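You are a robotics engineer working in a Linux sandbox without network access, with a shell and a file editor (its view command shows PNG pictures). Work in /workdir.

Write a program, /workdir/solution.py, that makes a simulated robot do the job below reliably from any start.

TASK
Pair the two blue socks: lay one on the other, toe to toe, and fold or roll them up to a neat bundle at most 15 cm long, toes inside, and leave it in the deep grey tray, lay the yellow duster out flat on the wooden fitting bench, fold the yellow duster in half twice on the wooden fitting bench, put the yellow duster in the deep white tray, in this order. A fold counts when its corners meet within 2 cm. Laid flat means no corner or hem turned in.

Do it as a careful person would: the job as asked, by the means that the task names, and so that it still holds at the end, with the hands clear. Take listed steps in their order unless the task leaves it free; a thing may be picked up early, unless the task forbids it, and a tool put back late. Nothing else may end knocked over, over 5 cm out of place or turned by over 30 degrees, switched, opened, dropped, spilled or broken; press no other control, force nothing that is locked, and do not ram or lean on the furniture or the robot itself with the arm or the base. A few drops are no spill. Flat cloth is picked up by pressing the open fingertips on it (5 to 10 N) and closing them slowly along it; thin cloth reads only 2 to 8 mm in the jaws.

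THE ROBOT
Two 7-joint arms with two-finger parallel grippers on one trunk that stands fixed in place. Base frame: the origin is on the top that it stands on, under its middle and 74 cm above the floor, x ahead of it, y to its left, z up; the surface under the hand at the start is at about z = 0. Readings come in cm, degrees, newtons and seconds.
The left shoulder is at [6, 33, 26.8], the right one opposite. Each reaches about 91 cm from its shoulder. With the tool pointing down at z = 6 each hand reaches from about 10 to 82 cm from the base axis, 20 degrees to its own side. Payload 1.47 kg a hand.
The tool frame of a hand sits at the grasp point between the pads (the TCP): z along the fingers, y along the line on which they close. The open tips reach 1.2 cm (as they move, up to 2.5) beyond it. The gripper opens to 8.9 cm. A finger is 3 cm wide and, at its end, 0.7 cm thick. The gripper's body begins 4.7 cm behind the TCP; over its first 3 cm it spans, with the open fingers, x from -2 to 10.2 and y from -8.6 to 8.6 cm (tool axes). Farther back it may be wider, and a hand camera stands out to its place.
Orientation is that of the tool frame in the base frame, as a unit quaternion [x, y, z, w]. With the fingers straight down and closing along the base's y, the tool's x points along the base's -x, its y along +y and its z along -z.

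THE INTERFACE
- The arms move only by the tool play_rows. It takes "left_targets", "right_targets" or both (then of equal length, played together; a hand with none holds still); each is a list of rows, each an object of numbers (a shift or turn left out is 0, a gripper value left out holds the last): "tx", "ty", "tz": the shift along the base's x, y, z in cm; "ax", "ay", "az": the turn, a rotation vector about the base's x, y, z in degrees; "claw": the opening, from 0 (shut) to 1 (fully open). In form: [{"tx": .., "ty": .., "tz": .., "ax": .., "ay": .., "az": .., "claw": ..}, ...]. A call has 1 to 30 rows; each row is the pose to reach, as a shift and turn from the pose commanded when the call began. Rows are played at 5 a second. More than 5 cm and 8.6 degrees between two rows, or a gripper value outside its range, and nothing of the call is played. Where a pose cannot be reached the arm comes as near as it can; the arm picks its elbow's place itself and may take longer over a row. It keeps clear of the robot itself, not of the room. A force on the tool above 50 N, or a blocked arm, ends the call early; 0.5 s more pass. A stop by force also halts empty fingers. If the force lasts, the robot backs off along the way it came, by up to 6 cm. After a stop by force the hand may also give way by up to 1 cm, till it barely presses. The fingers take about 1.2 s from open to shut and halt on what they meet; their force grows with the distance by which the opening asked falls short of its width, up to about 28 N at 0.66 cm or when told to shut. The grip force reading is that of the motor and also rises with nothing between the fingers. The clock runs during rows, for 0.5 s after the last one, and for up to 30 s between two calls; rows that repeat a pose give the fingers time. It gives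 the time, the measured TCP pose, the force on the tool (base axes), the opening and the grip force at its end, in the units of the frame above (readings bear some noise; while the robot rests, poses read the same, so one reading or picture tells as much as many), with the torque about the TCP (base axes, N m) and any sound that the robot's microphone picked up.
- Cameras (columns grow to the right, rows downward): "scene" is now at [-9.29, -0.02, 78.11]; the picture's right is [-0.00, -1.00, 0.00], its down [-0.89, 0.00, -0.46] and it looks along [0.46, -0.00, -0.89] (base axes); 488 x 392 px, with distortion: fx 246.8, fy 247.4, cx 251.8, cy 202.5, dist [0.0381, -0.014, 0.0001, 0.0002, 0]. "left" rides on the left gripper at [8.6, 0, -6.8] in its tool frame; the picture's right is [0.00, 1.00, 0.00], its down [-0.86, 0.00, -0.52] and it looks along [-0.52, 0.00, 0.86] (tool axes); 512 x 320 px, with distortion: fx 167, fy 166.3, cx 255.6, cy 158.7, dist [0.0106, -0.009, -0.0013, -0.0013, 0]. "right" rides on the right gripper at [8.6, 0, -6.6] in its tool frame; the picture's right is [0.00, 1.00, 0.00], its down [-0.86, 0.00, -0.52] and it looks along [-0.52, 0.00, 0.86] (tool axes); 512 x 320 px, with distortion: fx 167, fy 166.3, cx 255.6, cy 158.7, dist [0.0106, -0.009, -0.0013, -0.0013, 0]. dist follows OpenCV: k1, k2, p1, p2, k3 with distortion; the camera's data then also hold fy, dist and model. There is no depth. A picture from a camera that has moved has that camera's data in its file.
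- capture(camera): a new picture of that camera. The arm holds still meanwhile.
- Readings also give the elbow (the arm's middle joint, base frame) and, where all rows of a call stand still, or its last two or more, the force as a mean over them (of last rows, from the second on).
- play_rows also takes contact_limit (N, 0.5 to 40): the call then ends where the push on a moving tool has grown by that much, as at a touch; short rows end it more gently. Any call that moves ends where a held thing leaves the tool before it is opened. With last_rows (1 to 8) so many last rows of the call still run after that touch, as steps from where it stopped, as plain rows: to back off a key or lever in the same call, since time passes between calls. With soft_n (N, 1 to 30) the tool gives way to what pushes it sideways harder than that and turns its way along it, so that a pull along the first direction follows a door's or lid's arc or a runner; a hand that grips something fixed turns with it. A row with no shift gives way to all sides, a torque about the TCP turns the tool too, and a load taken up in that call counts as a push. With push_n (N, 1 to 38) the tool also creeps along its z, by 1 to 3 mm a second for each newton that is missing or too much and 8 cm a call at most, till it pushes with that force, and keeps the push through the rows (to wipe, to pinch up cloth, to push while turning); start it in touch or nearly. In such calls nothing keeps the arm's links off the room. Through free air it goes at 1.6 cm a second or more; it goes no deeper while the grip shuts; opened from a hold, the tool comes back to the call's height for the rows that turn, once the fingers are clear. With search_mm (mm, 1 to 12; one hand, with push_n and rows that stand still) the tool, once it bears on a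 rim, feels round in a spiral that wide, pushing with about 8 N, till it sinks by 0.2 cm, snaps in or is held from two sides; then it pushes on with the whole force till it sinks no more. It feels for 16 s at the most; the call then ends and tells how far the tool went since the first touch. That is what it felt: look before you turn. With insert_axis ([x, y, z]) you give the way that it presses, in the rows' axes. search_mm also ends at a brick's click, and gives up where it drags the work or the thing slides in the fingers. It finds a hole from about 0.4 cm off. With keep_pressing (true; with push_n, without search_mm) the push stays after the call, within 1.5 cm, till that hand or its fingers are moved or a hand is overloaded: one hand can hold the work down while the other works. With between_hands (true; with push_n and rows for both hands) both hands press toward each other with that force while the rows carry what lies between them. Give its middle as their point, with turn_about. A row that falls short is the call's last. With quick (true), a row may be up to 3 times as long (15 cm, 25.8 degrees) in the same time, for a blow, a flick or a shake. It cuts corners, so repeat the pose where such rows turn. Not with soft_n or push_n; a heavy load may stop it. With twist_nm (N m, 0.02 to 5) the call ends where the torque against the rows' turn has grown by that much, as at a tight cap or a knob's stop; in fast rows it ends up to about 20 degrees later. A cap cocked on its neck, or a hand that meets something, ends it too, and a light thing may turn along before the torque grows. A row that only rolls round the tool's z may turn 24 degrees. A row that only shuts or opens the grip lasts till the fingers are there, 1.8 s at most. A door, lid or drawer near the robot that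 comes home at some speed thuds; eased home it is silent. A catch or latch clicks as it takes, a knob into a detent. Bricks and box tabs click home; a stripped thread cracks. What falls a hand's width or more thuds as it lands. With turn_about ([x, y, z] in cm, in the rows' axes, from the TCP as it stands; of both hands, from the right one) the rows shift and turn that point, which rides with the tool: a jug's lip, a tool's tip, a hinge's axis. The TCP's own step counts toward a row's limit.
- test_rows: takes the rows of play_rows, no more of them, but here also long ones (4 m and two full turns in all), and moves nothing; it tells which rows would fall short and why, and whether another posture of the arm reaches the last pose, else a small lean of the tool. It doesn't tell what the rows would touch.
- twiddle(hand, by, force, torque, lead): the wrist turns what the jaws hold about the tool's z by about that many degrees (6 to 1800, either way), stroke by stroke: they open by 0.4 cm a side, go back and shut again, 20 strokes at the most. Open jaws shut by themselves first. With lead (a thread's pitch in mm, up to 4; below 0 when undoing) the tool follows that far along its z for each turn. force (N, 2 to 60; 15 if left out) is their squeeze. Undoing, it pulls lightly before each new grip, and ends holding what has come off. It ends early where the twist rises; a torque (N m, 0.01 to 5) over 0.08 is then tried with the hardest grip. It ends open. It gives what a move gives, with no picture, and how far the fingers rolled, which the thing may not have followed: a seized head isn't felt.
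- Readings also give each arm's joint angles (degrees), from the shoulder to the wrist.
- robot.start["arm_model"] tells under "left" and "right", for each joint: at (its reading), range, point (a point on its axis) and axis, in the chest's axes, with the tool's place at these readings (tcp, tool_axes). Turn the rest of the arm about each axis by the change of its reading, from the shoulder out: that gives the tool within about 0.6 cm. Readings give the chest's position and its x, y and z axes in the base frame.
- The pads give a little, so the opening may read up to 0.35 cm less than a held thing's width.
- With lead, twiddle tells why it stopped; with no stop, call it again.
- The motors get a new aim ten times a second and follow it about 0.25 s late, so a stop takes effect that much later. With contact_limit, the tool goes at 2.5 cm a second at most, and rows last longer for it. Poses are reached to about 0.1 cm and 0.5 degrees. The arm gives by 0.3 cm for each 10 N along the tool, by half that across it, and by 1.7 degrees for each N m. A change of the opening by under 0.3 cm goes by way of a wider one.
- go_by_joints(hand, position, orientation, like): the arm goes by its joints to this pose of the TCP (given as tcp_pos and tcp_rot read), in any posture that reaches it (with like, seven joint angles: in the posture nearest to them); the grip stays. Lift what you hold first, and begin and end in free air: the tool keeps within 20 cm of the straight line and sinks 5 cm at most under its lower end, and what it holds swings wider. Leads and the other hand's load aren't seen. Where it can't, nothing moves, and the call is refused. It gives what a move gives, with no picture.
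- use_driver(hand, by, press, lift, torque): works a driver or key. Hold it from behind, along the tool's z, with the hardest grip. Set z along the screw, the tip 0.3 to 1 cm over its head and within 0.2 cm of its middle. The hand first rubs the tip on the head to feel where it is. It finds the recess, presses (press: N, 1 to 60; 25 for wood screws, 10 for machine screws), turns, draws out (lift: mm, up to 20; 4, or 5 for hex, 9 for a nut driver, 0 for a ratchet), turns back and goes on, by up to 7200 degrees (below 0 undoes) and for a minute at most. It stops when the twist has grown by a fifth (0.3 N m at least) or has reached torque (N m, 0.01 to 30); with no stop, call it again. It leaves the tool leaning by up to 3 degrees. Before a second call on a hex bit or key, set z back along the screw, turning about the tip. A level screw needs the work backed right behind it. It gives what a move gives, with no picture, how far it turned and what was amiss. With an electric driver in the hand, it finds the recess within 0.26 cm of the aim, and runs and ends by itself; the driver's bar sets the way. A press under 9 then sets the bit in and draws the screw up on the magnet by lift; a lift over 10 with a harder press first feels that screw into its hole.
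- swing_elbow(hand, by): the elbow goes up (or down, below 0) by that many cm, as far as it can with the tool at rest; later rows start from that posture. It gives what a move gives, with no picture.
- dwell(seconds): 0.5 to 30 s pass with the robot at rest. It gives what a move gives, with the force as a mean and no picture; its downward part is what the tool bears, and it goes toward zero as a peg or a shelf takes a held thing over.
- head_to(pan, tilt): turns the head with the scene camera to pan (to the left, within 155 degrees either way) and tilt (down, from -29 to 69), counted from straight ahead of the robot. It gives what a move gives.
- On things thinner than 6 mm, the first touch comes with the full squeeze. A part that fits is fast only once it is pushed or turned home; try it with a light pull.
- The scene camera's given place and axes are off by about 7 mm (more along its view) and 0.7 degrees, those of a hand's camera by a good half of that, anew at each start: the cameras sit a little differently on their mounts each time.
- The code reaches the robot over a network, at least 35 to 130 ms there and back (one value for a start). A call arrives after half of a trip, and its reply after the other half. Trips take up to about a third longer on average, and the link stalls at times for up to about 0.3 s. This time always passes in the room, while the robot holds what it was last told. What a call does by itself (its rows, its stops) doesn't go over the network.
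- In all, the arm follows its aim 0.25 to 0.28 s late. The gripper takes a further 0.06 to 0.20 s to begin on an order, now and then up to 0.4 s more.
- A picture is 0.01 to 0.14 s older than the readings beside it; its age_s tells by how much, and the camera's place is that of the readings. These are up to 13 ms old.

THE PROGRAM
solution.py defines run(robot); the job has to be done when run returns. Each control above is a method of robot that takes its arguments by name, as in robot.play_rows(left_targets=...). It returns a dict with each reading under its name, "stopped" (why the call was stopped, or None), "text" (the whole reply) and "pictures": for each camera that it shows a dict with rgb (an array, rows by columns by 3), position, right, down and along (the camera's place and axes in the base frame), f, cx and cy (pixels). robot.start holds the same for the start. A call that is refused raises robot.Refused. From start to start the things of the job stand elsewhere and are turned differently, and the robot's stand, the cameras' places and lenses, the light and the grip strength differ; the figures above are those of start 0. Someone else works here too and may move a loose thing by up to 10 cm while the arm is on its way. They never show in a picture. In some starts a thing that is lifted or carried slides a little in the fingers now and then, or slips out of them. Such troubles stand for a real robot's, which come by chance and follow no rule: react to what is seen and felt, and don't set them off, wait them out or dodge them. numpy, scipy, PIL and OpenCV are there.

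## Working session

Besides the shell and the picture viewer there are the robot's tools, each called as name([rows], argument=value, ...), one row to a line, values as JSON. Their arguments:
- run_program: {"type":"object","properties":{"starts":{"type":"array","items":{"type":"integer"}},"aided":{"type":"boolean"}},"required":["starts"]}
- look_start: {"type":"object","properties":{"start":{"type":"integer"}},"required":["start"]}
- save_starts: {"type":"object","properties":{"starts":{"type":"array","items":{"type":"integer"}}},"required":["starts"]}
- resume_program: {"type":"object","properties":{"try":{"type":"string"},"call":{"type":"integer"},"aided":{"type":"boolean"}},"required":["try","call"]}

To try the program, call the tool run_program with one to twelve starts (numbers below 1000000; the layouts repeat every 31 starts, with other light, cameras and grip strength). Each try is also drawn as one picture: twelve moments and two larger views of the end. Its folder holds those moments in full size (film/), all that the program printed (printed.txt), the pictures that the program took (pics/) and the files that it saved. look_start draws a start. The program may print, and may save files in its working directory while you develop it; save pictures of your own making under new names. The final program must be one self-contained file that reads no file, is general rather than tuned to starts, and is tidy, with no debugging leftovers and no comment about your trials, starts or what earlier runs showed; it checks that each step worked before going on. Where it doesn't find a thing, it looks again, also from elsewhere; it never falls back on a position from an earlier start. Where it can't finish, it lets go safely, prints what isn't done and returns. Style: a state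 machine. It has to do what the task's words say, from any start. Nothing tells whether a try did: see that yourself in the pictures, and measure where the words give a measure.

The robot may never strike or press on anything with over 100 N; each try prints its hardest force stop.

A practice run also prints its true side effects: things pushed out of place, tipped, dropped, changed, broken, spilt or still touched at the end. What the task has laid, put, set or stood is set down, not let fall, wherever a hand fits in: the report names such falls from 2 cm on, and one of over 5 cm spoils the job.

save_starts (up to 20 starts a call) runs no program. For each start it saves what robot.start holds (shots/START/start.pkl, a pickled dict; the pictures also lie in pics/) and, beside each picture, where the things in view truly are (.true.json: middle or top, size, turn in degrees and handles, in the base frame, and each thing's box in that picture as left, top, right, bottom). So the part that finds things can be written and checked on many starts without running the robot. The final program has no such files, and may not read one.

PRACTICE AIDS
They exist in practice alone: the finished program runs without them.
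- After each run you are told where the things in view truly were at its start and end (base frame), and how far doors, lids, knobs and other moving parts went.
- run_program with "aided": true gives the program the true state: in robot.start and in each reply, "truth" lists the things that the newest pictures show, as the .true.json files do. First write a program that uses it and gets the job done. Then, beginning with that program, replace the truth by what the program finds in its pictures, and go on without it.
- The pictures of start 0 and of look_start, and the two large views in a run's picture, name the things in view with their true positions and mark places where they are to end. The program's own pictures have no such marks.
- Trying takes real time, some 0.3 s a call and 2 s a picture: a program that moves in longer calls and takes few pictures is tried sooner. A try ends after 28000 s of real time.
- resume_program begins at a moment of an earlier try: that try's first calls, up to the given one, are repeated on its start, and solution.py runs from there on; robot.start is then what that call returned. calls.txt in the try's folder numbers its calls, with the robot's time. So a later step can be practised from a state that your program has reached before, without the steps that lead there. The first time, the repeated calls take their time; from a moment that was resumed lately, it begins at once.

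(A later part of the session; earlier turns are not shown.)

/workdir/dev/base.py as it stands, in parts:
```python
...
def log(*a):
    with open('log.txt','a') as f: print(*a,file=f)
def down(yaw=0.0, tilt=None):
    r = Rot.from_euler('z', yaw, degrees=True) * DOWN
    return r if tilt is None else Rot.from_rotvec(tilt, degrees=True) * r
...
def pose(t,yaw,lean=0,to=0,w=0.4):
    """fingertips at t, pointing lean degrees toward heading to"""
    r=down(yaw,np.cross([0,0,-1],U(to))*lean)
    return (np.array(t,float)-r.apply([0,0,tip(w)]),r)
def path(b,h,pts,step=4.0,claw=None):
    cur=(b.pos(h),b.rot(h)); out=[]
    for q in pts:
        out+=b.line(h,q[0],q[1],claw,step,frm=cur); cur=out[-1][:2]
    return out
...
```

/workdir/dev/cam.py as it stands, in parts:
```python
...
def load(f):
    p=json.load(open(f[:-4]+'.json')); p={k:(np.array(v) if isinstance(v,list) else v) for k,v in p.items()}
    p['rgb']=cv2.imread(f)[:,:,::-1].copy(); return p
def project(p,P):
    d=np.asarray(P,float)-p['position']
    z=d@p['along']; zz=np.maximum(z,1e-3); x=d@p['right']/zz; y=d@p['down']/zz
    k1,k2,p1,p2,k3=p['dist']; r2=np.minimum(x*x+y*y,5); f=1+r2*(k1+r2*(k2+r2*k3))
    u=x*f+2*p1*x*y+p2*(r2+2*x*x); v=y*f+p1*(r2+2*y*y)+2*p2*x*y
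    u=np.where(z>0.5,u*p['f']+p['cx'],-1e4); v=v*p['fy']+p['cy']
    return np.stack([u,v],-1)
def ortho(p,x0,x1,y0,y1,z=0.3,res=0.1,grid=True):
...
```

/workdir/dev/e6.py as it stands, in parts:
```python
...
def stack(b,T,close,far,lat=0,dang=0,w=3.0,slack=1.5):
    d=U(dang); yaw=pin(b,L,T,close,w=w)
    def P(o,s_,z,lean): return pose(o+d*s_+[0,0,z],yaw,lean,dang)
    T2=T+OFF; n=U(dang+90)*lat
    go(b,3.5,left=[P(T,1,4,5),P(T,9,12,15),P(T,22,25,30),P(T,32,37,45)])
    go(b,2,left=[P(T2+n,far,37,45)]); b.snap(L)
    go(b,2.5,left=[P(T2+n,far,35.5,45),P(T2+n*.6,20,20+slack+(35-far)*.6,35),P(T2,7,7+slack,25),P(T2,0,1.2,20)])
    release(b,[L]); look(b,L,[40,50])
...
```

```bash
cd /workdir; cat dev/e4.py | head -60; ls runs/007_start0/pics runs/007_start341/pics | grep png | tr '\n' ' '; python - <<'E'
import sys,glob; sys.path.insert(0,'/workdir/dev')
from cam import *
for s in [0,31,62,93,124,155,186,217,248,279,310,341]:
    print(s, open(f'/workdir/runs/007_start{s}/log.txt').read().count('\n') if glob.glob(f'/workdir/runs/007_start{s}/log.txt') else None, [f[-12:-4] for f in sorted(glob.glob(f'/workdir/runs/007_start{s}/pics/*.png'))][3:])
E
```

```text
def socklay(b,n,touch,pull,T,dang,lat=0.0):
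    L='left'; d=U(dang); yaw=dang-90; T=np.r_[T,0]
    pinch(b,w=3.5,n=n,touch=touch,left=(T[:2],yaw)); b.snap(L)
    def P(o,s,z,lean): return pose(o+d*s+[0,0,z],yaw,lean,dang)
    go(b,3.5,left=[P(T,1,5,5),P(T,7,14,15),P(T,18,26,30),P(T,28,36,40)]); 
    T2=T+[0,-11.7+lat,0]
    go(b,3,left=[P(T2,28+pull,36,40)]); b.snap(L); b.snap('scene')
    go(b,2.5,left=[P(T2,26+pull,31,40),P(T2,17+pull*.7,22,35),P(T2,5+pull*.3,9,25),P(T2,0,1.2,20)]); b.snap(L)
    release(b,[L]); look(b,L,[40,50])
def run(robot):
    b=Bot(robot); s=which(robot)//31; log('start',s, time.ctime())
    L='left';R='right'
    if s==0: socklay(b,1,True,0,[25,61.8],-12)
    if s==1: socklay(b,3,False,4,[25,61.8],-12)
    if s==2: socklay(b,2,False,2,[25,61.5],-25)
    if s==3:
        log(robot.test_rows(left_targets=[dict(tx=30,tz=-28),dict(tx=42,tz=-28),dict(tx=-25,tz=-28,ty=8),dict(az=60)]))
        T=np.array([54.8,62,0]); dang=-167; d=U(dang); yaw=-77
        pinch(b,w=3.5,n=2,touch=False,left=(T[:2],yaw)); b.snap(L)
        def P(o,s,z,lean): return pose(o+d*s+[0,0,z],yaw,lean,dang)
        go(b,3.5,left=[P(T,1,5,0),P(T,7,14,0),P(T,18,26,0),P(T,28,36,0)]); 
        T2=T+[0,-11.7,0]
        go(b,3,left=[P(T2,30,36,0)]); b.snap(L); b.snap('scene')
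        go(b,2.5,left=[P(T2,28,31,0),P(T2,18.5,22,0),P(T2,5.5,9,0),P(T2,0,1.2,0)]); b.snap(L)
        release(b,[L]); look(b,L,[40,50])
    if s>=4 and s<=9: go(b,4.8,right=[pose([40,-35,22],-30)])
    C1=([63.2,27.4],-135); C2=([47.6,26],-95); C3=([58.3,40.6],-150)
    if s in(4,5,6):
        c={4:C1,5:C2,6:C3}[s]
        pinch(b,w=3.5,top=2,n=2,left=c); b.snap(L)
        go(b,3.5,left=[pose(np.r_[c[0],8],c[1]),pose([56,30,29],-140),pose([56,26,29],-180)]); b.snap(L); b.snap(R); b.snap('scene')
        go(b,3,left=[pose([56,15,20],-180),pose([55,2,8],-180),pose([54,-8,1],-180)])
        release(b,[L]); look(b,L,[55,10],-90)
    if s in(7,8):
        c={7:C1,8:C2}[s]
        pinch(b,w=3.5,top=2,n=1,left=c); b.snap(L)
        go(b,3,left=[pose(np.r_[c[0],5],c[1]),pose([58 if s==7 else 50,10,6],-180),pose([55,-6,1],-180)])
        release(b,[L]); look(b,L,[55,10],-90)
    if s==9:
        go(b,4.5,1,left=[pose([55,31,10],-90,w=8.9),pose([55,31,1,],-90,w=8.9)])
        b.play(left=[pose([55,31,1],-90,w=3)+(0,)]); b.snap(L)
        go(b,3,left=[pose([55,31,6],-90),pose([55,3,6],-90),pose([55,3,1.5],-90)])
        release(b,[L],w=6); look(b,L,[55,5],-90)
    if s==10:
        go(b,4.8,left=[pose([55,50,20],-90)])
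        pinch(b,w=3.5,top=2,n=2,left=([58.3,40.6],-150),right=([47,25.8],-5)); b.snap(L); b.snap(R)
        go(b,3,left=[pose([56,42,12],-120),pose([55,30,29],-180)],right=[pose([48,22,12],-5),pose([55,8,29],0)]);b.snap(L); b.snap(R); b.snap('scene')
        for k in range(4):
            go(b,1,left=[pose([55,31+k*1,29],-180)],right=[pose([55,8,29],0)])
        b.snap('scene')
    if s==11:
        pinch(b,w=2.5,n=1,touch=False,left=([57,51.4],-62)); b.snap(L)
        go(b,2,left=[pose([56,51,6],-62),pose([57,51.4,0.6],-62)]); release(b,[L]); b.snap(L)
        pinch(b,w=2.5,n=1,touch=False,left=([23.5,50.7],-115)); b.snap(L)
        go(b,2,left=[pose([25,50,6],-115),pose([23.5,50.7,0.6],-115)]); release(b,[L]); b.snap(L)
        look(b,L,[40,50])
    log(time.ctime())
000_left.png 000_right.png 000_scene.png 005_left.png 009_left.png 010_scene.png 012_left.png 016_left.png 000_left.png 000_right.png 000_scene.png 003_left.png 007_left.png 011_left.png 014_left.png 017_left.png 0 31 ['005_left', '009_left', '10_scene', '012_left', '016_left']
31 29 ['004_left', '008_left', '09_scene', '011_left', '015_left']
62 29 ['004_left', '008_left', '09_scene', '012_left', '015_left']
93 30 ['005_left', '009_left', '10_scene', '013_left', '016_left']
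124 31 ['006_left', '009_left', '10_right', '11_scene', '016_left']
155 31 ['007_left', '009_left', '10_right', '11_scene', '016_left']
186 31 ['006_left', '009_left', '10_right', '11_scene', '016_left']
217 18 ['006_left', '012_left']
248 11 ['006_left']
279 16 ['005_left', '010_left']
310 38 ['008_left', '09_right', '011_left', '12_right', '13_scene', '18_scene']
341 31 ['003_left', '007_left', '011_left', '014_left', '017_left']
```

```bash
cd /workdir; python - <<'E'
import sys,glob; sys.path.insert(0,'/workdir/dev')
from cam import *
ims=[ortho(load('runs/007_start0/pics/000_left.png'),38,72,16,50,z=0.8,res=0.07)]
for s,n in [(217,'012'),(124,'016'),(155,'016'),(186,'016'),(279,'010')]:
    ims.append(ortho(load(f'runs/007_start{s}/pics/{n}_left.png'),38,72,-12,22,z=0.5,res=0.07))
cv2.imwrite('/workdir/view/a.png',np.vstack([np.hstack(ims[:3]),np.hstack(ims[3:])])[:,:,::-1])
E
```

```text
(no output)
```

View /workdir/view/a.png

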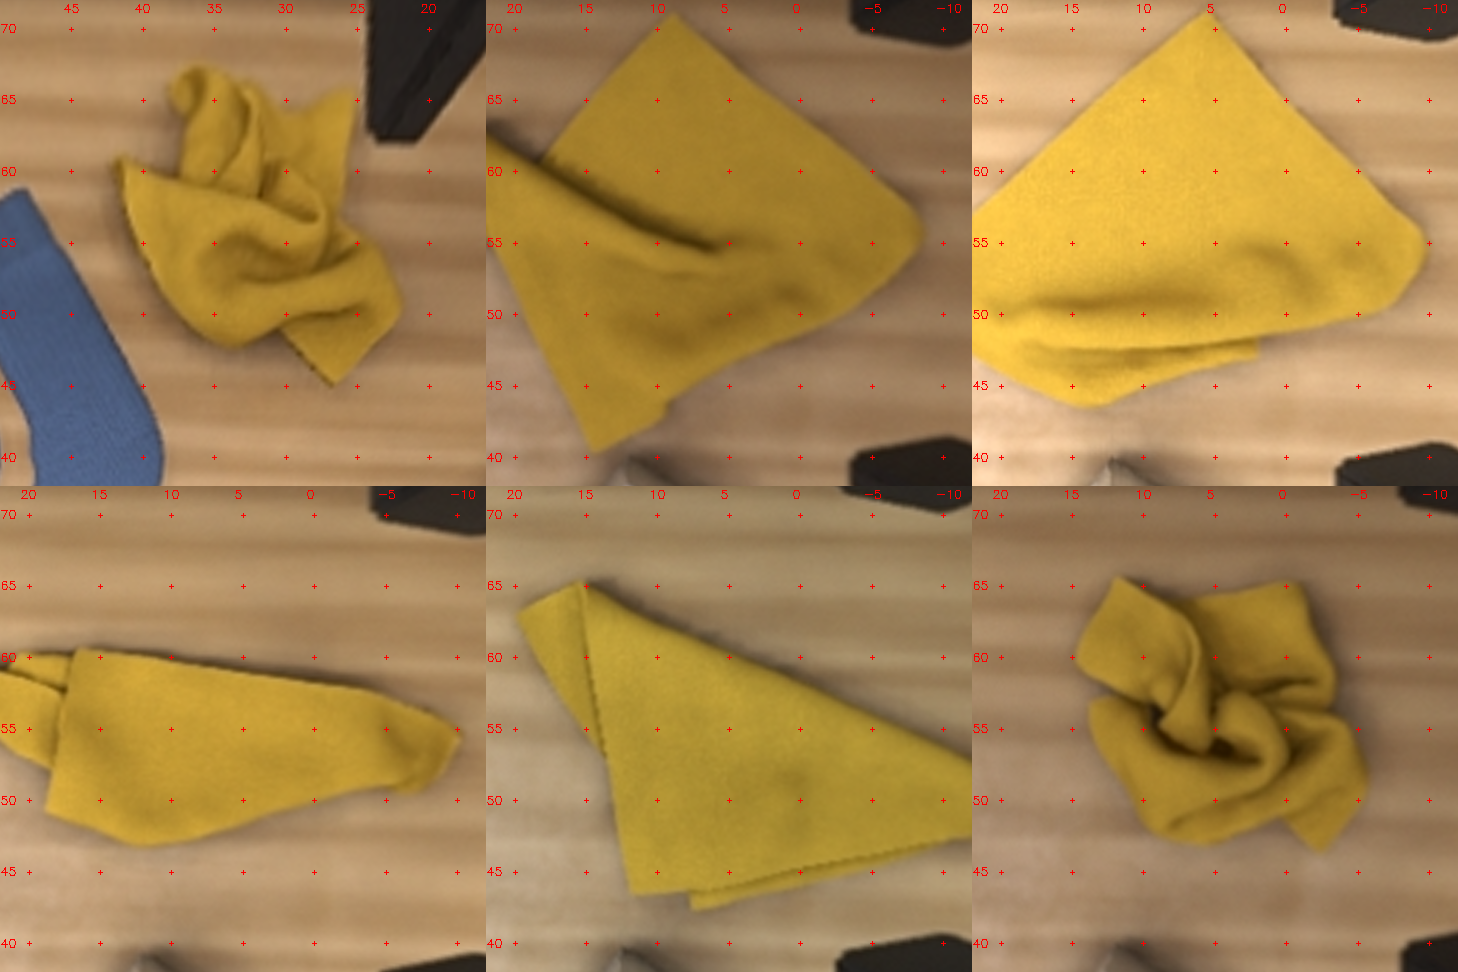

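```bash
cd /workdir; python - <<'E'
import sys,glob,pickle; sys.path.insert(0,'/workdir/dev')
from cam import *
from scipy.spatial.transform import Rotation as Rot
ims=[]
for s in [0,1,2,3,5,7]:
    st=pickle.load(open(f'shots/{s}/start.pkl','rb'))
    h='right'
    p={k:(np.array(v) if isinstance(v,(list,tuple)) else v) for k,v in st['pictures'][h].items()}
    R=Rot.from_quat(st[h+'_tcp_rot']); T=np.array(st[h+'_tcp_pos'])
    print(s,R.inv().apply(p['position']-T).round(2),R.inv().apply(p['along']).round(3),p['f'],p['cx'],p['cy'],st[h+'_gripper_width'])
    x0,x1,y0,y1=140,372,165,290; k=3
    im=cv2.resize((255*(p['rgb'][y0:y1,x0:x1]/255)**0.6).astype(np.uint8),None,fx=k,fy=k,interpolation=cv2.INTER_CUBIC)
    for sy in(-1,1):
        for x in(-1.5,1.5):
            for y in (4.445,5.145):
                u=project(p,T+R.apply([x,sy*y,1.2])); cv2.circle(im,(int((u[0]-x0+.5)*k),int((u[1]-y0+.5)*k)),2,(255,0,0),-1)
    ims.append(im)
cv2.imwrite('/workdir/view/a.png',np.vstack([np.hstack(ims[i:i+2]) for i in(0,2,4)])[:,:,::-1])
E
```

```text
0 [ 8.56  0.01 -6.58] [-0.518 -0.     0.855] 167.0 255.6 158.7 8.89
1 [ 8.64 -0.02 -6.72] [-0.517  0.     0.856] 167.0 255.6 158.7 8.87
2 [ 8.65 -0.01 -6.69] [-0.516 -0.001  0.857] 167.0 255.6 158.7 8.88
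3 [ 8.66  0.02 -6.72] [-0.517  0.001  0.856] 167.0 255.6 158.7 8.89
5 [ 8.66 -0.03 -6.71] [-0.517  0.001  0.856] 167.0 255.6 158.7 8.88
7 [ 8.65 -0.03 -6.7 ] [-0.518  0.     0.855] 167.0 255.6 158.7 8.87
```

View /workdir/view/a.png

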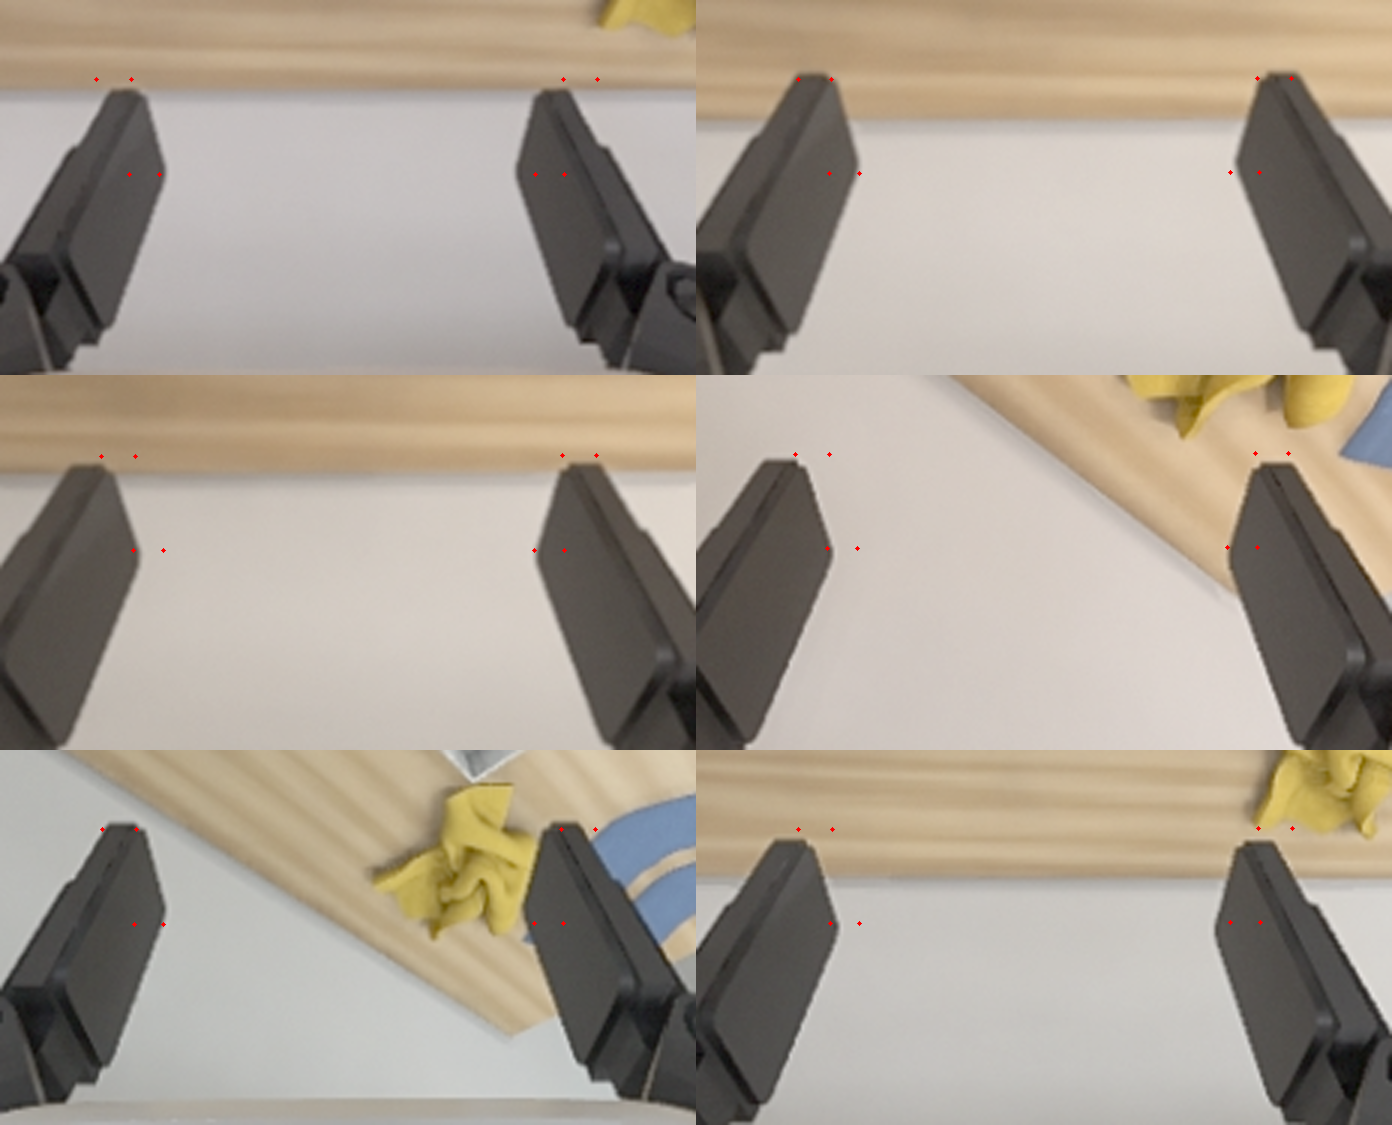

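```bash
mkdir -p /workdir/src; cd /workdir; cat > dev/calib_fit.py <<'E'
import sys,glob,pickle,json; sys.path.insert(0,'/workdir/dev')
from cam import *
from scipy.spatial.transform import Rotation as Rot
from scipy.optimize import least_squares
from scipy import ndimage
def marks(p,T,R,w):
    out=[]
    for side in(-1,1):
        u,v=project(p,T+R.apply([1.4,side*(w/2+.35),1.2])).round().astype(int)
        win=p['rgb'][v-16:v+44,u-28:u+28].max(2).astype(np.float32)
        win=cv2.resize(cv2.GaussianBlur(win,(0,0),0.6),None,fx=4,fy=4,interpolation=cv2.INTER_CUBIC)
        lo,hi=np.percentile(win,[12,60])
        if hi<1.6*lo: return None
        lab,n=ndimage.label(win<(lo+hi)/2)
        ids=np.bincount(lab[-1],minlength=2)[1:].argmax()+1
        r,c=np.nonzero(lab==ids)
        top=r.min(); mid=c[r<top+10].mean(); inner=c.max() if side<0 else c.min()
        out+=[(mid+.5)/4-.5+u-28,top/4-.5+v-16,(inner+(side<0))/4-.5+u-28]
    return np.array(out)
def model(p,T,R,w,d,g):
    out=[]
    for side in(-1,1):
        a=project(p,T+R.apply(np.array([g[0],side*(w/2+g[1]),1.2])-d)); b=project(p,T+R.apply(np.array([-g[2],side*w/2,1.2])-d))
        out+=[a[0],a[1],b[0]]
    return np.array(out)
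D=[]
for s in list(range(33))+[62]:
    st=pickle.load(open(f'shots/{s}/start.pkl','rb'))
    for h in('left','right'):
        p={k:(np.array(v) if isinstance(v,(list,tuple)) else v) for k,v in st['pictures'][h].items()}
        R=Rot.from_quat(st[h+'_tcp_rot']); T=np.array(st[h+'_tcp_pos']); m=marks(p,T,R,8.89)
        if m is None: print('none',s,h); continue
        D.append((s,h,p,T,R,m))
g=least_squares(lambda g:np.concatenate([model(p,T,R,8.89,np.zeros(3),g)-m for s,h,p,T,R,m in D]),[1.4,.35,1.4],loss='soft_l1',f_scale=5).x; print(g)
ds=[];res=[]
for s,h,p,T,R,m in D:
    o=least_squares(lambda d:model(p,T,R,8.89,d,g)-m,np.zeros(3)); ds.append(o.x); res.append(o.fun)
ds=np.array(ds);res=np.array(res); np.set_printoptions(precision=2,suppress=True)
print(ds.mean(0),ds.std(0),np.abs(ds).max(0)); print(res.mean(0),res.std(0)); print(np.sort(np.abs(res).max(1)))
pickle.dump({(s,h):R.apply(d) for (s,h,p,T,R,m),d in zip(D,ds)},open('dev/calib.pkl','wb'))
E
python dev/calib_fit.py
```

```text
[1.44066763 0.4779609  1.14731391]
[-0.02  0.02 -0.01] [0.34 0.25 0.5 ] [1.02 0.67 1.28]
[-0.21 -0.58  0.19 -0.54  0.59  0.66] [0.23 2.08 0.26 2.18 2.09 2.75]
[ 0.06  0.07  0.16  0.2   0.22  0.23  0.25  0.25  0.26  0.27  0.27  0.27
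  0.29  0.29  0.29  0.3   0.33  0.33  0.33  0.33  0.34  0.37  0.38  0.39
  0.4   0.4   0.41  0.41  0.43  0.44  0.44  0.44  0.44  0.44  0.47  0.48
  0.49  0.49  0.5   0.51  0.52  0.52  0.53  0.54  0.56  0.58  0.61  0.64
  0.64  0.67  0.69  0.73  0.74  0.74  0.74  0.78  1.1   1.29  1.35  6.59
  6.84  6.98  8.1   8.16  8.64 10.24 10.62 10.74]
```

```bash
cd /workdir; cat >> dev/calib_fit.py <<'E'
ok=np.abs(res).max(1)<1.5; bad=[(d[0],d[1]) for d,o in zip(D,ok) if not o]; print(bad); D=[d for d,o in zip(D,ok) if o]
def allres(x):
    g=x[:3]; d=x[3:].reshape(-1,3)
    return np.concatenate([model(p,T,R,8.89,dd,g)-m for (s,h,p,T,R,m),dd in zip(D,d)]+[d.ravel()*0.5])
x=least_squares(allres,np.r_[g,np.zeros(3*len(D))]).x; g=x[:3]; ds=x[3:].reshape(-1,3); print(g,ds.mean(0),ds.std(0),np.abs(ds).max(0))
# check on the cuff corners of the inner sock
e0=[];e1=[]
for (s,h,p,T,R,m),d in zip(D,ds):
    if h!='left': continue
    th=[t for t in json.load(open(f'shots/{s}/pics/000_left.true.json'))['things'] if 'sock' in t['name']]
    for t in th:
        c=np.array(t['own_corners'][2]); 
        for q,e in((p,e0),(dict(p,position=p['position']+R.apply(d)),e1)):
            im=ortho(q,c[0]-2,c[0]+2,c[1]-2,c[1]+2,z=0.4,res=0.05,grid=False).astype(float)+1
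            mk=np.log(im[...,2]/im[...,0])>0.05
            if mk.sum()<500 or im.max(2).min()<60: e.append([np.nan]*2); continue
            r,cc=np.nonzero(mk); P=np.c_[c[0]+2-r*.05,c[1]+2-cc*.05]
            a=np.array(t['own_corners'][3])[:2]-c[:2]; a/=np.linalg.norm(a); b=np.array([a[1],-a[0]])
            e.append([np.percentile((P-c[:2])@a,0.5),np.percentile((P-c[:2])@b,99.5)])
for e in(e0,e1): e=np.array(e); print(np.isfinite(e[:,0]).sum(),np.nanmean(e,0),np.nanstd(e,0))
E
python dev/calib_fit.py | tail -4
```

```text
[(3, 'left'), (4, 'right'), (5, 'left'), (8, 'right'), (10, 'left'), (20, 'right'), (24, 'left'), (27, 'left'), (28, 'right')]
[1.57 0.39 1.23] [0.   0.01 0.15] [0.28 0.25 0.46] [0.98 0.66 1.38]
52 [ 0.17 -0.09] [0.39 0.51]
52 [ 0.21 -0.42] [0.26 0.22]
```

```bash
cd /workdir; cat >> dev/calib_fit.py <<'E'
g=least_squares(lambda g:np.concatenate([model(p,T,R,8.89,np.zeros(3),g)-m for s,h,p,T,R,m in D]),[1.4,.35,1.4]).x; print(g)
ds=np.array([least_squares(lambda d:model(p,T,R,8.89,d,g)-m,np.zeros(3)).x for s,h,p,T,R,m in D]); print(ds.mean(0),ds.std(0))
E
python dev/calib_fit.py | tail -2
python - <<'E'
import sys,glob,pickle,json; sys.path.insert(0,'/workdir/dev')
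from cam import *
np.set_printoptions(precision=2,suppress=True)
S={}
for s in list(range(33))+[62]:
  for c in('scene','left','right'):
    p=load(f'shots/{s}/pics/000_{c}.png'); im=cv2.GaussianBlur(p['rgb'].astype(np.float32),(0,0),0.8)+4
    f=np.dstack([np.log(im[...,0]/im[...,1]),np.log(im[...,1]/im[...,2]),im.max(2)])
    y=(f[...,1]>0.75)&(f[...,0]<0.42)&(f[...,2]>60); b=(f[...,0]+f[...,1]<-0.35)&(f[...,2]>50); w=(f[...,1]>0.12)&(f[...,1]<0.6)&(f[...,0]>0.08)&(f[...,2]>110)
    for n,m in(('y',y),('b',b),('w',w)):
        m=cv2.erode(m.astype(np.uint8),np.ones((3,3)))>0
        if m.sum()>200: S.setdefault(n,[]).append(np.percentile(f[m],[2,50,98],axis=0))
for n,v in S.items():
    v=np.array(v); print(n,len(v))
    for i,k in enumerate(['R/G','G/B','max']): print('  ',k,'min2',v[:,0,i].min().round(2),'med range',np.percentile(v[:,1,i],[0,50,100]),'max98',v[:,2,i].max().round(2))
E
```

```text
[1.42 0.5  0.94]
[ 0.01  0.01 -0.02] [0.28 0.25 0.47]
y 100
   R/G min2 0.13 med range [0.15 0.24 0.31] max98 0.39
   G/B min2 0.82 med range [0.93 1.02 1.13] max98 1.81
   max min2 73.29 med range [123.33 169.79 217.26] max98 252.94
b 90
   R/G min2 -0.34 med range [-0.32 -0.23 -0.14] max98 -0.13
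   G/B min2 -0.39 med range [-0.37 -0.31 -0.24] max98 -0.21
   max min2 74.72 med range [106.11 139.09 182.61] max98 191.96
w 102
   R/G min2 0.09 med range [0.12 0.2  0.28] max98 0.33
   G/B min2 0.12 med range [0.21 0.31 0.39] max98 0.47
   max min2 112.61 med range [130.05 168.25 218.42] max98 258.77
```

```bash
cd /workdir; cat >> dev/calib_fit.py <<'E'
def allres(x):
    g=x[:3]; d=x[3:].reshape(-1,3)
    return np.concatenate([model(p,T,R,8.89,dd,g)-m for (s,h,p,T,R,m),dd in zip(D,d)]+[d.mean(0)*100])
o=least_squares(allres,np.r_[g,np.zeros(3*len(D))]); print(o.x[:3],o.fun[:-3].reshape(-1,6).std(0))
E
python dev/calib_fit.py | tail -1
cat > src/a_geometry.py <<'E'
"""Pairs the blue socks and puts them in the grey tray, then lays out the yellow duster, folds it
twice and puts it in the white tray.

Lengths are in cm and angles in degrees, in the robot's base frame; the bench top is at z = 0.
"""
from dataclasses import dataclass, field, replace

import cv2
import numpy as np
from scipy import ndimage
from scipy.optimize import least_squares
from scipy.spatial.transform import Rotation

HANDS = ("left", "right")
SHOULDER = {"left": np.array([6.0, 33.0, 26.8]), "right": np.array([6.0, -33.0, 26.8])}
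OPEN = 8.89                 # widest opening of the jaws
CAMERA_IN_TOOL = np.array([8.6, 0.0, -6.7])
WRIST_BACK = 24.7           # from the TCP back to the wrist joint
WRIST_OFFSET = 7.6          # from the tool's axis across to the wrist joint
WRIST_SPAN = (14.0, 62.5)   # usable distances of the wrist joint from the shoulder
WRIST_CEILING = 58.5        # keeps the wrist under a wall shelf
ROLL_LIMIT = 162.0          # of the camera's heading, from straight away from the shoulder


class Setback(Exception):
    """A step went wrong in a way that a new look and another attempt may mend."""


# --------------------------------------------------------------------------------------------
# Plane geometry and poses
# --------------------------------------------------------------------------------------------

def unit(angle):
    return np.array([np.cos(np.radians(angle)), np.sin(np.radians(angle))])


def heading(v):
    return float(np.degrees(np.arctan2(v[1], v[0])))


def wrap(angle, around=0.0, period=360.0):
    return (angle - around + period / 2) % period - period / 2 + around


def norm(v):
    return np.linalg.norm(v, axis=-1)


def direction(v):
    return np.asarray(v, float) / max(float(norm(v)), 1e-9)


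def left_of(v):
    return np.array([-v[1], v[0]])


def cross(a, b):
    return a[..., 0] * b[..., 1] - a[..., 1] * b[..., 0]


def turned(v, angle):
    c, s = unit(angle)
    return np.asarray(v) @ np.array([[c, s], [-s, c]])


def fit_line(points):
    """Middle and direction of the best line through points, pointing from the first to the last."""
    middle = points.mean(axis=0)
    along = np.linalg.svd(points - middle, full_matrices=False)[2][0]
    return middle, along if along @ (points[-1] - points[0]) >= 0 else -along


def meet(a, b):
    """Where two lines, each given as (point, direction), cross."""
    slope = cross(a[1], b[1])
    return a[0] + a[1] * cross(b[0] - a[0], b[1]) / (slope if abs(slope) > 1e-6 else 1e-6)


def finger_length(opening):
    """How far the fingertips reach beyond the TCP: they swing forward as they close."""
    return 5.5 * np.sqrt(1 - (0.6448 - (OPEN - opening) / 11) ** 2) - 3.0


@dataclass
class Pose:
    """A hand's pose: where its fingertips are, the heading of its camera side (the jaws close
    across that), and the heading and angle by which the fingers lean from straight down."""
    xy: np.ndarray
    z: float
    turn: float
    lean: np.ndarray = field(default_factory=lambda: np.zeros(2))

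    def rotation(self):
        tilt = Rotation.from_rotvec([self.lean[1], -self.lean[0], 0.0], degrees=True)
        return tilt * Rotation.from_euler("yz", [180.0, self.turn - 180.0], degrees=True)

    def tcp(self, opening):
        return np.r_[self.xy, self.z] - self.rotation().apply([0.0, 0.0, finger_length(opening)])

    def toward(self, other, share):
        return Pose(self.xy + (other.xy - self.xy) * share, self.z + (other.z - self.z) * share,
                    self.turn + (other.turn - self.turn) * share, self.lean + (other.lean - self.lean) * share)

    def shifted(self, by=(0.0, 0.0), up=0.0):
        return replace(self, xy=self.xy + by, z=self.z + up)

    @staticmethod
    def of_tool(tcp, rotation, opening):
        fingers = rotation.apply([0.0, 0.0, 1.0])
        lean = direction(fingers[:2]) * np.degrees(np.arccos(np.clip(-fingers[2], -1, 1)))
        upright = Rotation.from_rotvec([-lean[1], lean[0], 0.0], degrees=True) * rotation
        tip = tcp + fingers * finger_length(opening)
        return Pose(tip[:2], float(tip[2]), heading(upright.apply([1.0, 0.0, 0.0])), lean)


def wrist_of(hand, pose):
    """Where the wrist joint is at a pose, and the heading of the arm."""
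    fingers = pose.rotation().apply([0.0, 0.0, 1.0])
    flange = pose.tcp(0.0) - WRIST_BACK * fingers
    outward = np.r_[direction((flange - SHOULDER[hand])[:2]), 0.0]
    return flange - WRIST_OFFSET * direction(outward - fingers * (outward @ fingers)), heading(outward)


def roll_of(hand, pose):
    return wrap(pose.turn - wrist_of(hand, pose)[1])


def reach_margin(hand, pose):
    """Room left to the limits of the arm at a pose, in cm; below zero it is out of reach."""
    wrist, _ = wrist_of(hand, pose)
    span = norm(wrist - SHOULDER[hand])
    return min(span - WRIST_SPAN[0], WRIST_SPAN[1] - span, WRIST_CEILING - wrist[2],
               (ROLL_LIMIT - abs(roll_of(hand, pose))) / 3)


def within_reach(hand, pose):
    """The pose, leant just so much more as the arm needs to get there."""
    outward = direction(pose.xy - SHOULDER[hand][:2])
    best, best_margin = pose, reach_margin(hand, pose)
    for extra in (e * sign for e in range(4, 41, 4) for sign in (1, -1)):
        if best_margin >= 0:
            break
        trial = replace(pose, lean=pose.lean + outward * extra)
        margin = reach_margin(hand, trial)
        if norm(trial.lean) <= 55 and margin > best_margin + 0.2:
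            best, best_margin = trial, margin
    return best
E
cat > src/b_vision.py <<'E'


# --------------------------------------------------------------------------------------------
# Pictures
# --------------------------------------------------------------------------------------------

class Grid:
    """A square raster on a level plane; rows run along x and columns along y."""

    def __init__(self, centre, half, cell):
        self.cell = cell
        self.origin = np.asarray(centre, float) - half
        steps = np.arange(int(2 * half / cell) + 1) * cell
        self.points = np.stack(np.meshgrid(self.origin[0] + steps, self.origin[1] + steps, indexing="ij"), -1)

    def sample(self, values, xy, outside=0.0):
        index = np.moveaxis((np.asarray(xy, float) - self.origin) / self.cell, -1, 0)
        flat = ndimage.map_coordinates(values.astype(np.float32), index.reshape(2, -1), order=1, cval=outside)
        return flat.reshape(index.shape[1:])

    def blobs(self, mask, least_area):
        """The connected parts of a mask, largest first."""
        labels, count = ndimage.label(mask)
        areas = np.bincount(labels.ravel(), minlength=count + 1)[1:] * self.cell ** 2
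        return [labels == i + 1 for i in np.argsort(-areas) if areas[i] >= least_area]

    def outline(self, mask, spacing):
        """Evenly spaced points anticlockwise round a blob."""
        contours = cv2.findContours(mask.astype(np.uint8), cv2.RETR_EXTERNAL, cv2.CHAIN_APPROX_NONE)[0]
        points = self.origin + max(contours, key=len)[:, 0, ::-1] * self.cell
        points = ndimage.gaussian_filter1d(points, 1.2, axis=0, mode="wrap")
        if cross(points, np.roll(points, -1, axis=0)).sum() < 0:
            points = points[::-1]
        loop = np.vstack([points, points[:1]])
        run = np.r_[0.0, np.cumsum(norm(np.diff(loop, axis=0)))]
        marks = np.linspace(0, run[-1], max(int(run[-1] / spacing), 8), endpoint=False)
        return np.stack([np.interp(marks, run, loop[:, k]) for k in range(2)], -1)


class View:
    """One picture with the place of its camera."""

    def __init__(self, picture):
        self.rgb = np.asarray(picture["rgb"], np.float32)
        self.position = np.array(picture["position"], float)
        self.axes = np.array([picture["right"], picture["down"], picture["along"]], float)
        self.focal = np.array([picture["f"], picture.get("fy", picture["f"])], float)
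        self.middle = np.array([picture["cx"], picture["cy"]], float)
        self.lens = np.array(picture.get("dist", np.zeros(5)), float)
        self.blocked = np.zeros(self.rgb.shape[:2], bool)

    def project(self, points):
        local = (np.asarray(points, float) - self.position) @ self.axes.T
        depth = np.maximum(local[..., 2], 1e-3)
        x, y = local[..., 0] / depth, local[..., 1] / depth
        k1, k2, p1, p2, k3 = self.lens
        r2 = np.minimum(x * x + y * y, 4.5)
        gain = 1 + r2 * (k1 + r2 * (k2 + r2 * k3))
        bent = np.stack([x * gain + 2 * p1 * x * y + p2 * (r2 + 2 * x * x),
                         y * gain + p1 * (r2 + 2 * y * y) + 2 * p2 * x * y], -1)
        return np.where(local[..., 2:] > 0.5, np.clip(bent * self.focal + self.middle, -1e4, 1e4), -1e4)

    def from_above(self, grid, z):
        """The colours of a level plane as seen from above, and where that plane is in view."""
        points = np.dstack([grid.points, np.full(grid.points.shape[:2], z)])
        pixels = self.project(points).astype(np.float32)
        colours = cv2.remap(cv2.GaussianBlur(self.rgb, (0, 0), 0.6), pixels, None, cv2.INTER_LINEAR)
        seen = cv2.remap((~self.blocked).astype(np.float32), pixels, None, cv2.INTER_LINEAR) > 0.99
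        return colours + 4.0, seen

    def block_fingers(self, tcp, rotation, opening):
        """Marks the parts of a hand camera's picture that its own gripper covers."""
        canvas = np.zeros(self.blocked.shape, np.uint8)
        end = finger_length(opening)
        for side in (-1, 1):
            corners = [[x, side * (opening / 2 + y), z] for x in (-1.7, 1.7)
                       for y, z in ((-0.15, end + 0.15), (1.1, end + 0.15), (-0.3, -4.7), (4.4, -4.7), (2.0, end - 2.5))]
            pixels = self.project(tcp + rotation.apply(corners))
            cv2.fillConvexPoly(canvas, cv2.convexHull(pixels.round().astype(np.int32)), 1)
        canvas[int(self.project(tcp + rotation.apply([2.0, 0.0, -4.4]))[1]):] = 1
        self.blocked = canvas > 0

    def mount_error(self, tcp, rotation):
        """How far a hand camera sits from its given place, in tool axes, judged by where its open
        fingertips appear. None if they do not stand out from what is behind them."""
        def expected(error):
            marks = []
            for side in (-1, 1):
                near = self.project(tcp + rotation.apply([1.42, side * (OPEN / 2 + 0.45), 1.2] - error))
                far = self.project(tcp + rotation.apply([-1.3, side * OPEN / 2, 1.2] - error))
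                marks += [near[0], near[1], far[0]]
            return np.array(marks)

        found = []
        for side, (u, v, _) in zip((-1, 1), expected(np.zeros(3)).round().astype(int).reshape(2, 3)):
            window = cv2.GaussianBlur(self.rgb[v - 16:v + 44, u - 28:u + 28].max(axis=2), (0, 0), 0.6)
            window = cv2.resize(window, None, fx=4, fy=4, interpolation=cv2.INTER_CUBIC)
            dark, light = np.percentile(window, [12, 60])
            labels, _ = ndimage.label(window < (dark + light) / 2)
            if light < 1.6 * dark or not labels[-1].any():
                return None
            rows, columns = np.nonzero(labels == np.bincount(labels[-1])[1:].argmax() + 1)
            innermost = columns.max() + 1 if side < 0 else columns.min()
            found += [(columns[rows < rows.min() + 10].mean() + 0.5) / 4 + u - 28.5,
                      rows.min() / 4 + v - 16.5, innermost / 4 + u - 28.5]
        fit = least_squares(lambda error: expected(error) - found, np.zeros(3))
        return fit.x if np.abs(fit.fun).max() < 1.5 and norm(fit.x) < 2.0 else None


def is_yellow(colours):
    red, green, blue = np.moveaxis(colours, -1, 0)
    fair = (green > 1.9 * blue) & (red < 1.55 * green) & (red > green) & (red > 35)
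    return ndimage.binary_propagation(fair & (green > 2.25 * blue), mask=fair)


def is_blue(colours):
    red, green, blue = np.moveaxis(colours, -1, 0)
    sure = (blue > 1.42 * red) & (blue > 1.17 * green) & (blue > 30)
    sure = ndimage.binary_opening(sure, iterations=2)
    return ndimage.binary_dilation(sure, iterations=4, mask=blue > red)


@dataclass
class Corner:
    """A corner of an outline."""
    xy: np.ndarray
    inward: np.ndarray      # along its bisector
    angle: float
    legs: tuple             # how far the outline runs straight before and after it
    blunt: float            # how far the outline stays from the point
    index: int

    def quality(self):
        """Near 1 for a sharp right angle with straight sides, as a cloth's own corner has."""
        sides = np.clip(np.array(self.legs) / 6.0, 0.0, 1.0) ** 0.7
        return float(np.exp(-((self.angle - 88) / 20) ** 2 - (max(self.blunt - 0.3, 0.0) / 0.45) ** 2) * sides.prod())


class Shape:
    """A patch of cloth as seen from above."""
    SPACING = 0.2

    def __init__(self, grid, mask, seen):
        self.grid, self.mask = grid, ndimage.binary_fill_holes(mask)
        self.points = grid.points[self.mask]
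        self.area = len(self.points) * grid.cell ** 2
        self.centre = self.points.mean(axis=0)
        self.outline = grid.outline(self.mask, self.SPACING)
        self.unseen = grid.sample(ndimage.binary_erosion(seen, iterations=3), self.outline) < 0.5
        self.whole = not self.unseen.any()

    def arc(self, index, start, end):
        """The outline from start to end cm after the point with this index."""
        first, last = round(start / self.SPACING), round(end / self.SPACING)
        step = 1 if last >= first else -1
        return self.outline[(index + np.arange(first, last + step, step)) % len(self.outline)]

    def straight_run(self, index, sign):
        length = 2.0
        while length < 40:
            points = self.arc(index, sign * 0.7, sign * (length + 0.5))
            middle, along = fit_line(points)
            if np.abs(cross(points - middle, along)).max() > 0.2 + 0.01 * length:
                break
            length += 0.5
        return length

    def corners(self, widest=140.0):
        span = round(1.8 / self.SPACING)
        before = np.roll(self.outline, span, axis=0) - self.outline
        after = np.roll(self.outline, -span, axis=0) - self.outline
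        angles = np.degrees(np.arctan2(cross(after, before), (after * before).sum(axis=1))) % 360
        sharpest = angles == ndimage.minimum_filter1d(angles, 2 * span + 1, mode="wrap")
        hidden = ndimage.maximum_filter1d(self.unseen.astype(int), 2 * span + 1, mode="wrap") > 0
        found = []
        for i in np.nonzero(sharpest & (angles < widest) & ~hidden)[0]:
            legs = [self.straight_run(i, sign) for sign in (-1, 1)]
            back, ahead = (fit_line(self.arc(i, sign * 0.7, sign * min(max(leg - 0.5, 2.0), 4.5)))
                           for sign, leg in zip((-1, 1), legs))
            point = meet(back, ahead)
            blunt = float(norm(self.arc(i, -1.5, 1.5) - point).min())
            found.append(Corner(point if blunt < 0.7 else self.outline[i], direction(back[1] + ahead[1]),
                                (heading(back[1]) - heading(ahead[1])) % 360, tuple(legs), blunt, int(i)))
        return found

    def box(self):
        """Middle, sides (long one first) and heading of the long side of the least rectangle round it."""
        middle, sides, angle = cv2.minAreaRect(self.outline.astype(np.float32))
        return np.array(middle), sorted(sides, reverse=True), angle if sides[0] >= sides[1] else angle + 90


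def cloth_in(view, colour, around, z=0.3, half=34.0, least_area=25.0):
    """The patches of a colour within a square on the bench, largest first."""
    grid = Grid(around, half, 0.1)
    colours, seen = view.from_above(grid, z)
    return [Shape(grid, blob, seen) for blob in grid.blobs(colour(colours) & seen, least_area)]
E
cat > dev/t1.py <<'E'
import sys,json,glob; 
src=''.join(open(f).read() for f in sorted(glob.glob('/workdir/src/[a-y]_*.py'))); exec(src)
np.set_printoptions(precision=2,suppress=True,linewidth=160)
def loadv(f):
    p=json.load(open(f[:-4]+'.json')); p['rgb']=cv2.imread(f)[:,:,::-1].copy(); return View(p)
def top(view,centre,half=20,z=0.3,cell=0.1):
    g=Grid(centre,half,cell); c,seen=view.from_above(g,z); im=np.clip(c-4,0,255).astype(np.uint8)[::-1,::-1].copy()
    im[~seen[::-1,::-1]]//=2
    n=im.shape[0]-1
    px=lambda p:(int(round(n-(p[1]-g.origin[1])/cell)),int(round(n-(p[0]-g.origin[0])/cell)))
    return im,px
def tile(ims,cols,out='/workdir/view/a.png'):
    h=max(i.shape[0] for i in ims); w=max(i.shape[1] for i in ims)
    ims=[np.pad(i,((0,h-i.shape[0]),(0,w-i.shape[1]),(0,0))) for i in ims]
    while len(ims)%cols: ims.append(np.zeros_like(ims[0]))
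    cv2.imwrite(out,np.vstack([np.hstack(ims[i:i+cols]) for i in range(0,len(ims),cols)])[:,:,::-1])
def text(im,t,p=(3,12),c=(255,0,0)): cv2.putText(im,t,p,0,0.42,c,1,cv2.LINE_AA)
def show_duster(v,around,half=21,cell=0.1):
    sh=cloth_in(v,is_yellow,around)
    if not sh: return top(v,around,half,cell=cell)[0]
    s=sh[0]; im,px=top(v,s.box()[0],half,cell=cell)
    for c in s.corners():
        cv2.circle(im,px(c.xy),2,(255,0,0),-1); text(im,f'{c.quality():.2f} {c.angle:.0f}',(px(c.xy)[0]-30,px(c.xy)[1]-5),(0,0,160))
    text(im,f'{s.area:.0f} {s.whole}'); return im
E
python - <<'E'
exec(open('/workdir/dev/t1.py').read())
ims=[show_duster(loadv(f'/workdir/runs/007_start{s}/pics/{n}_left.png'),[55,15]) for s,n in [(0,'000'),(31,'000'),(62,'000'),(217,'012'),(124,'016'),(155,'016'),(186,'016'),(279,'010')]]
tile(ims,4)
E
```

```text
[1.43 0.49 0.98] [0.16 0.41 0.2  0.24 0.41 0.3 ]
```

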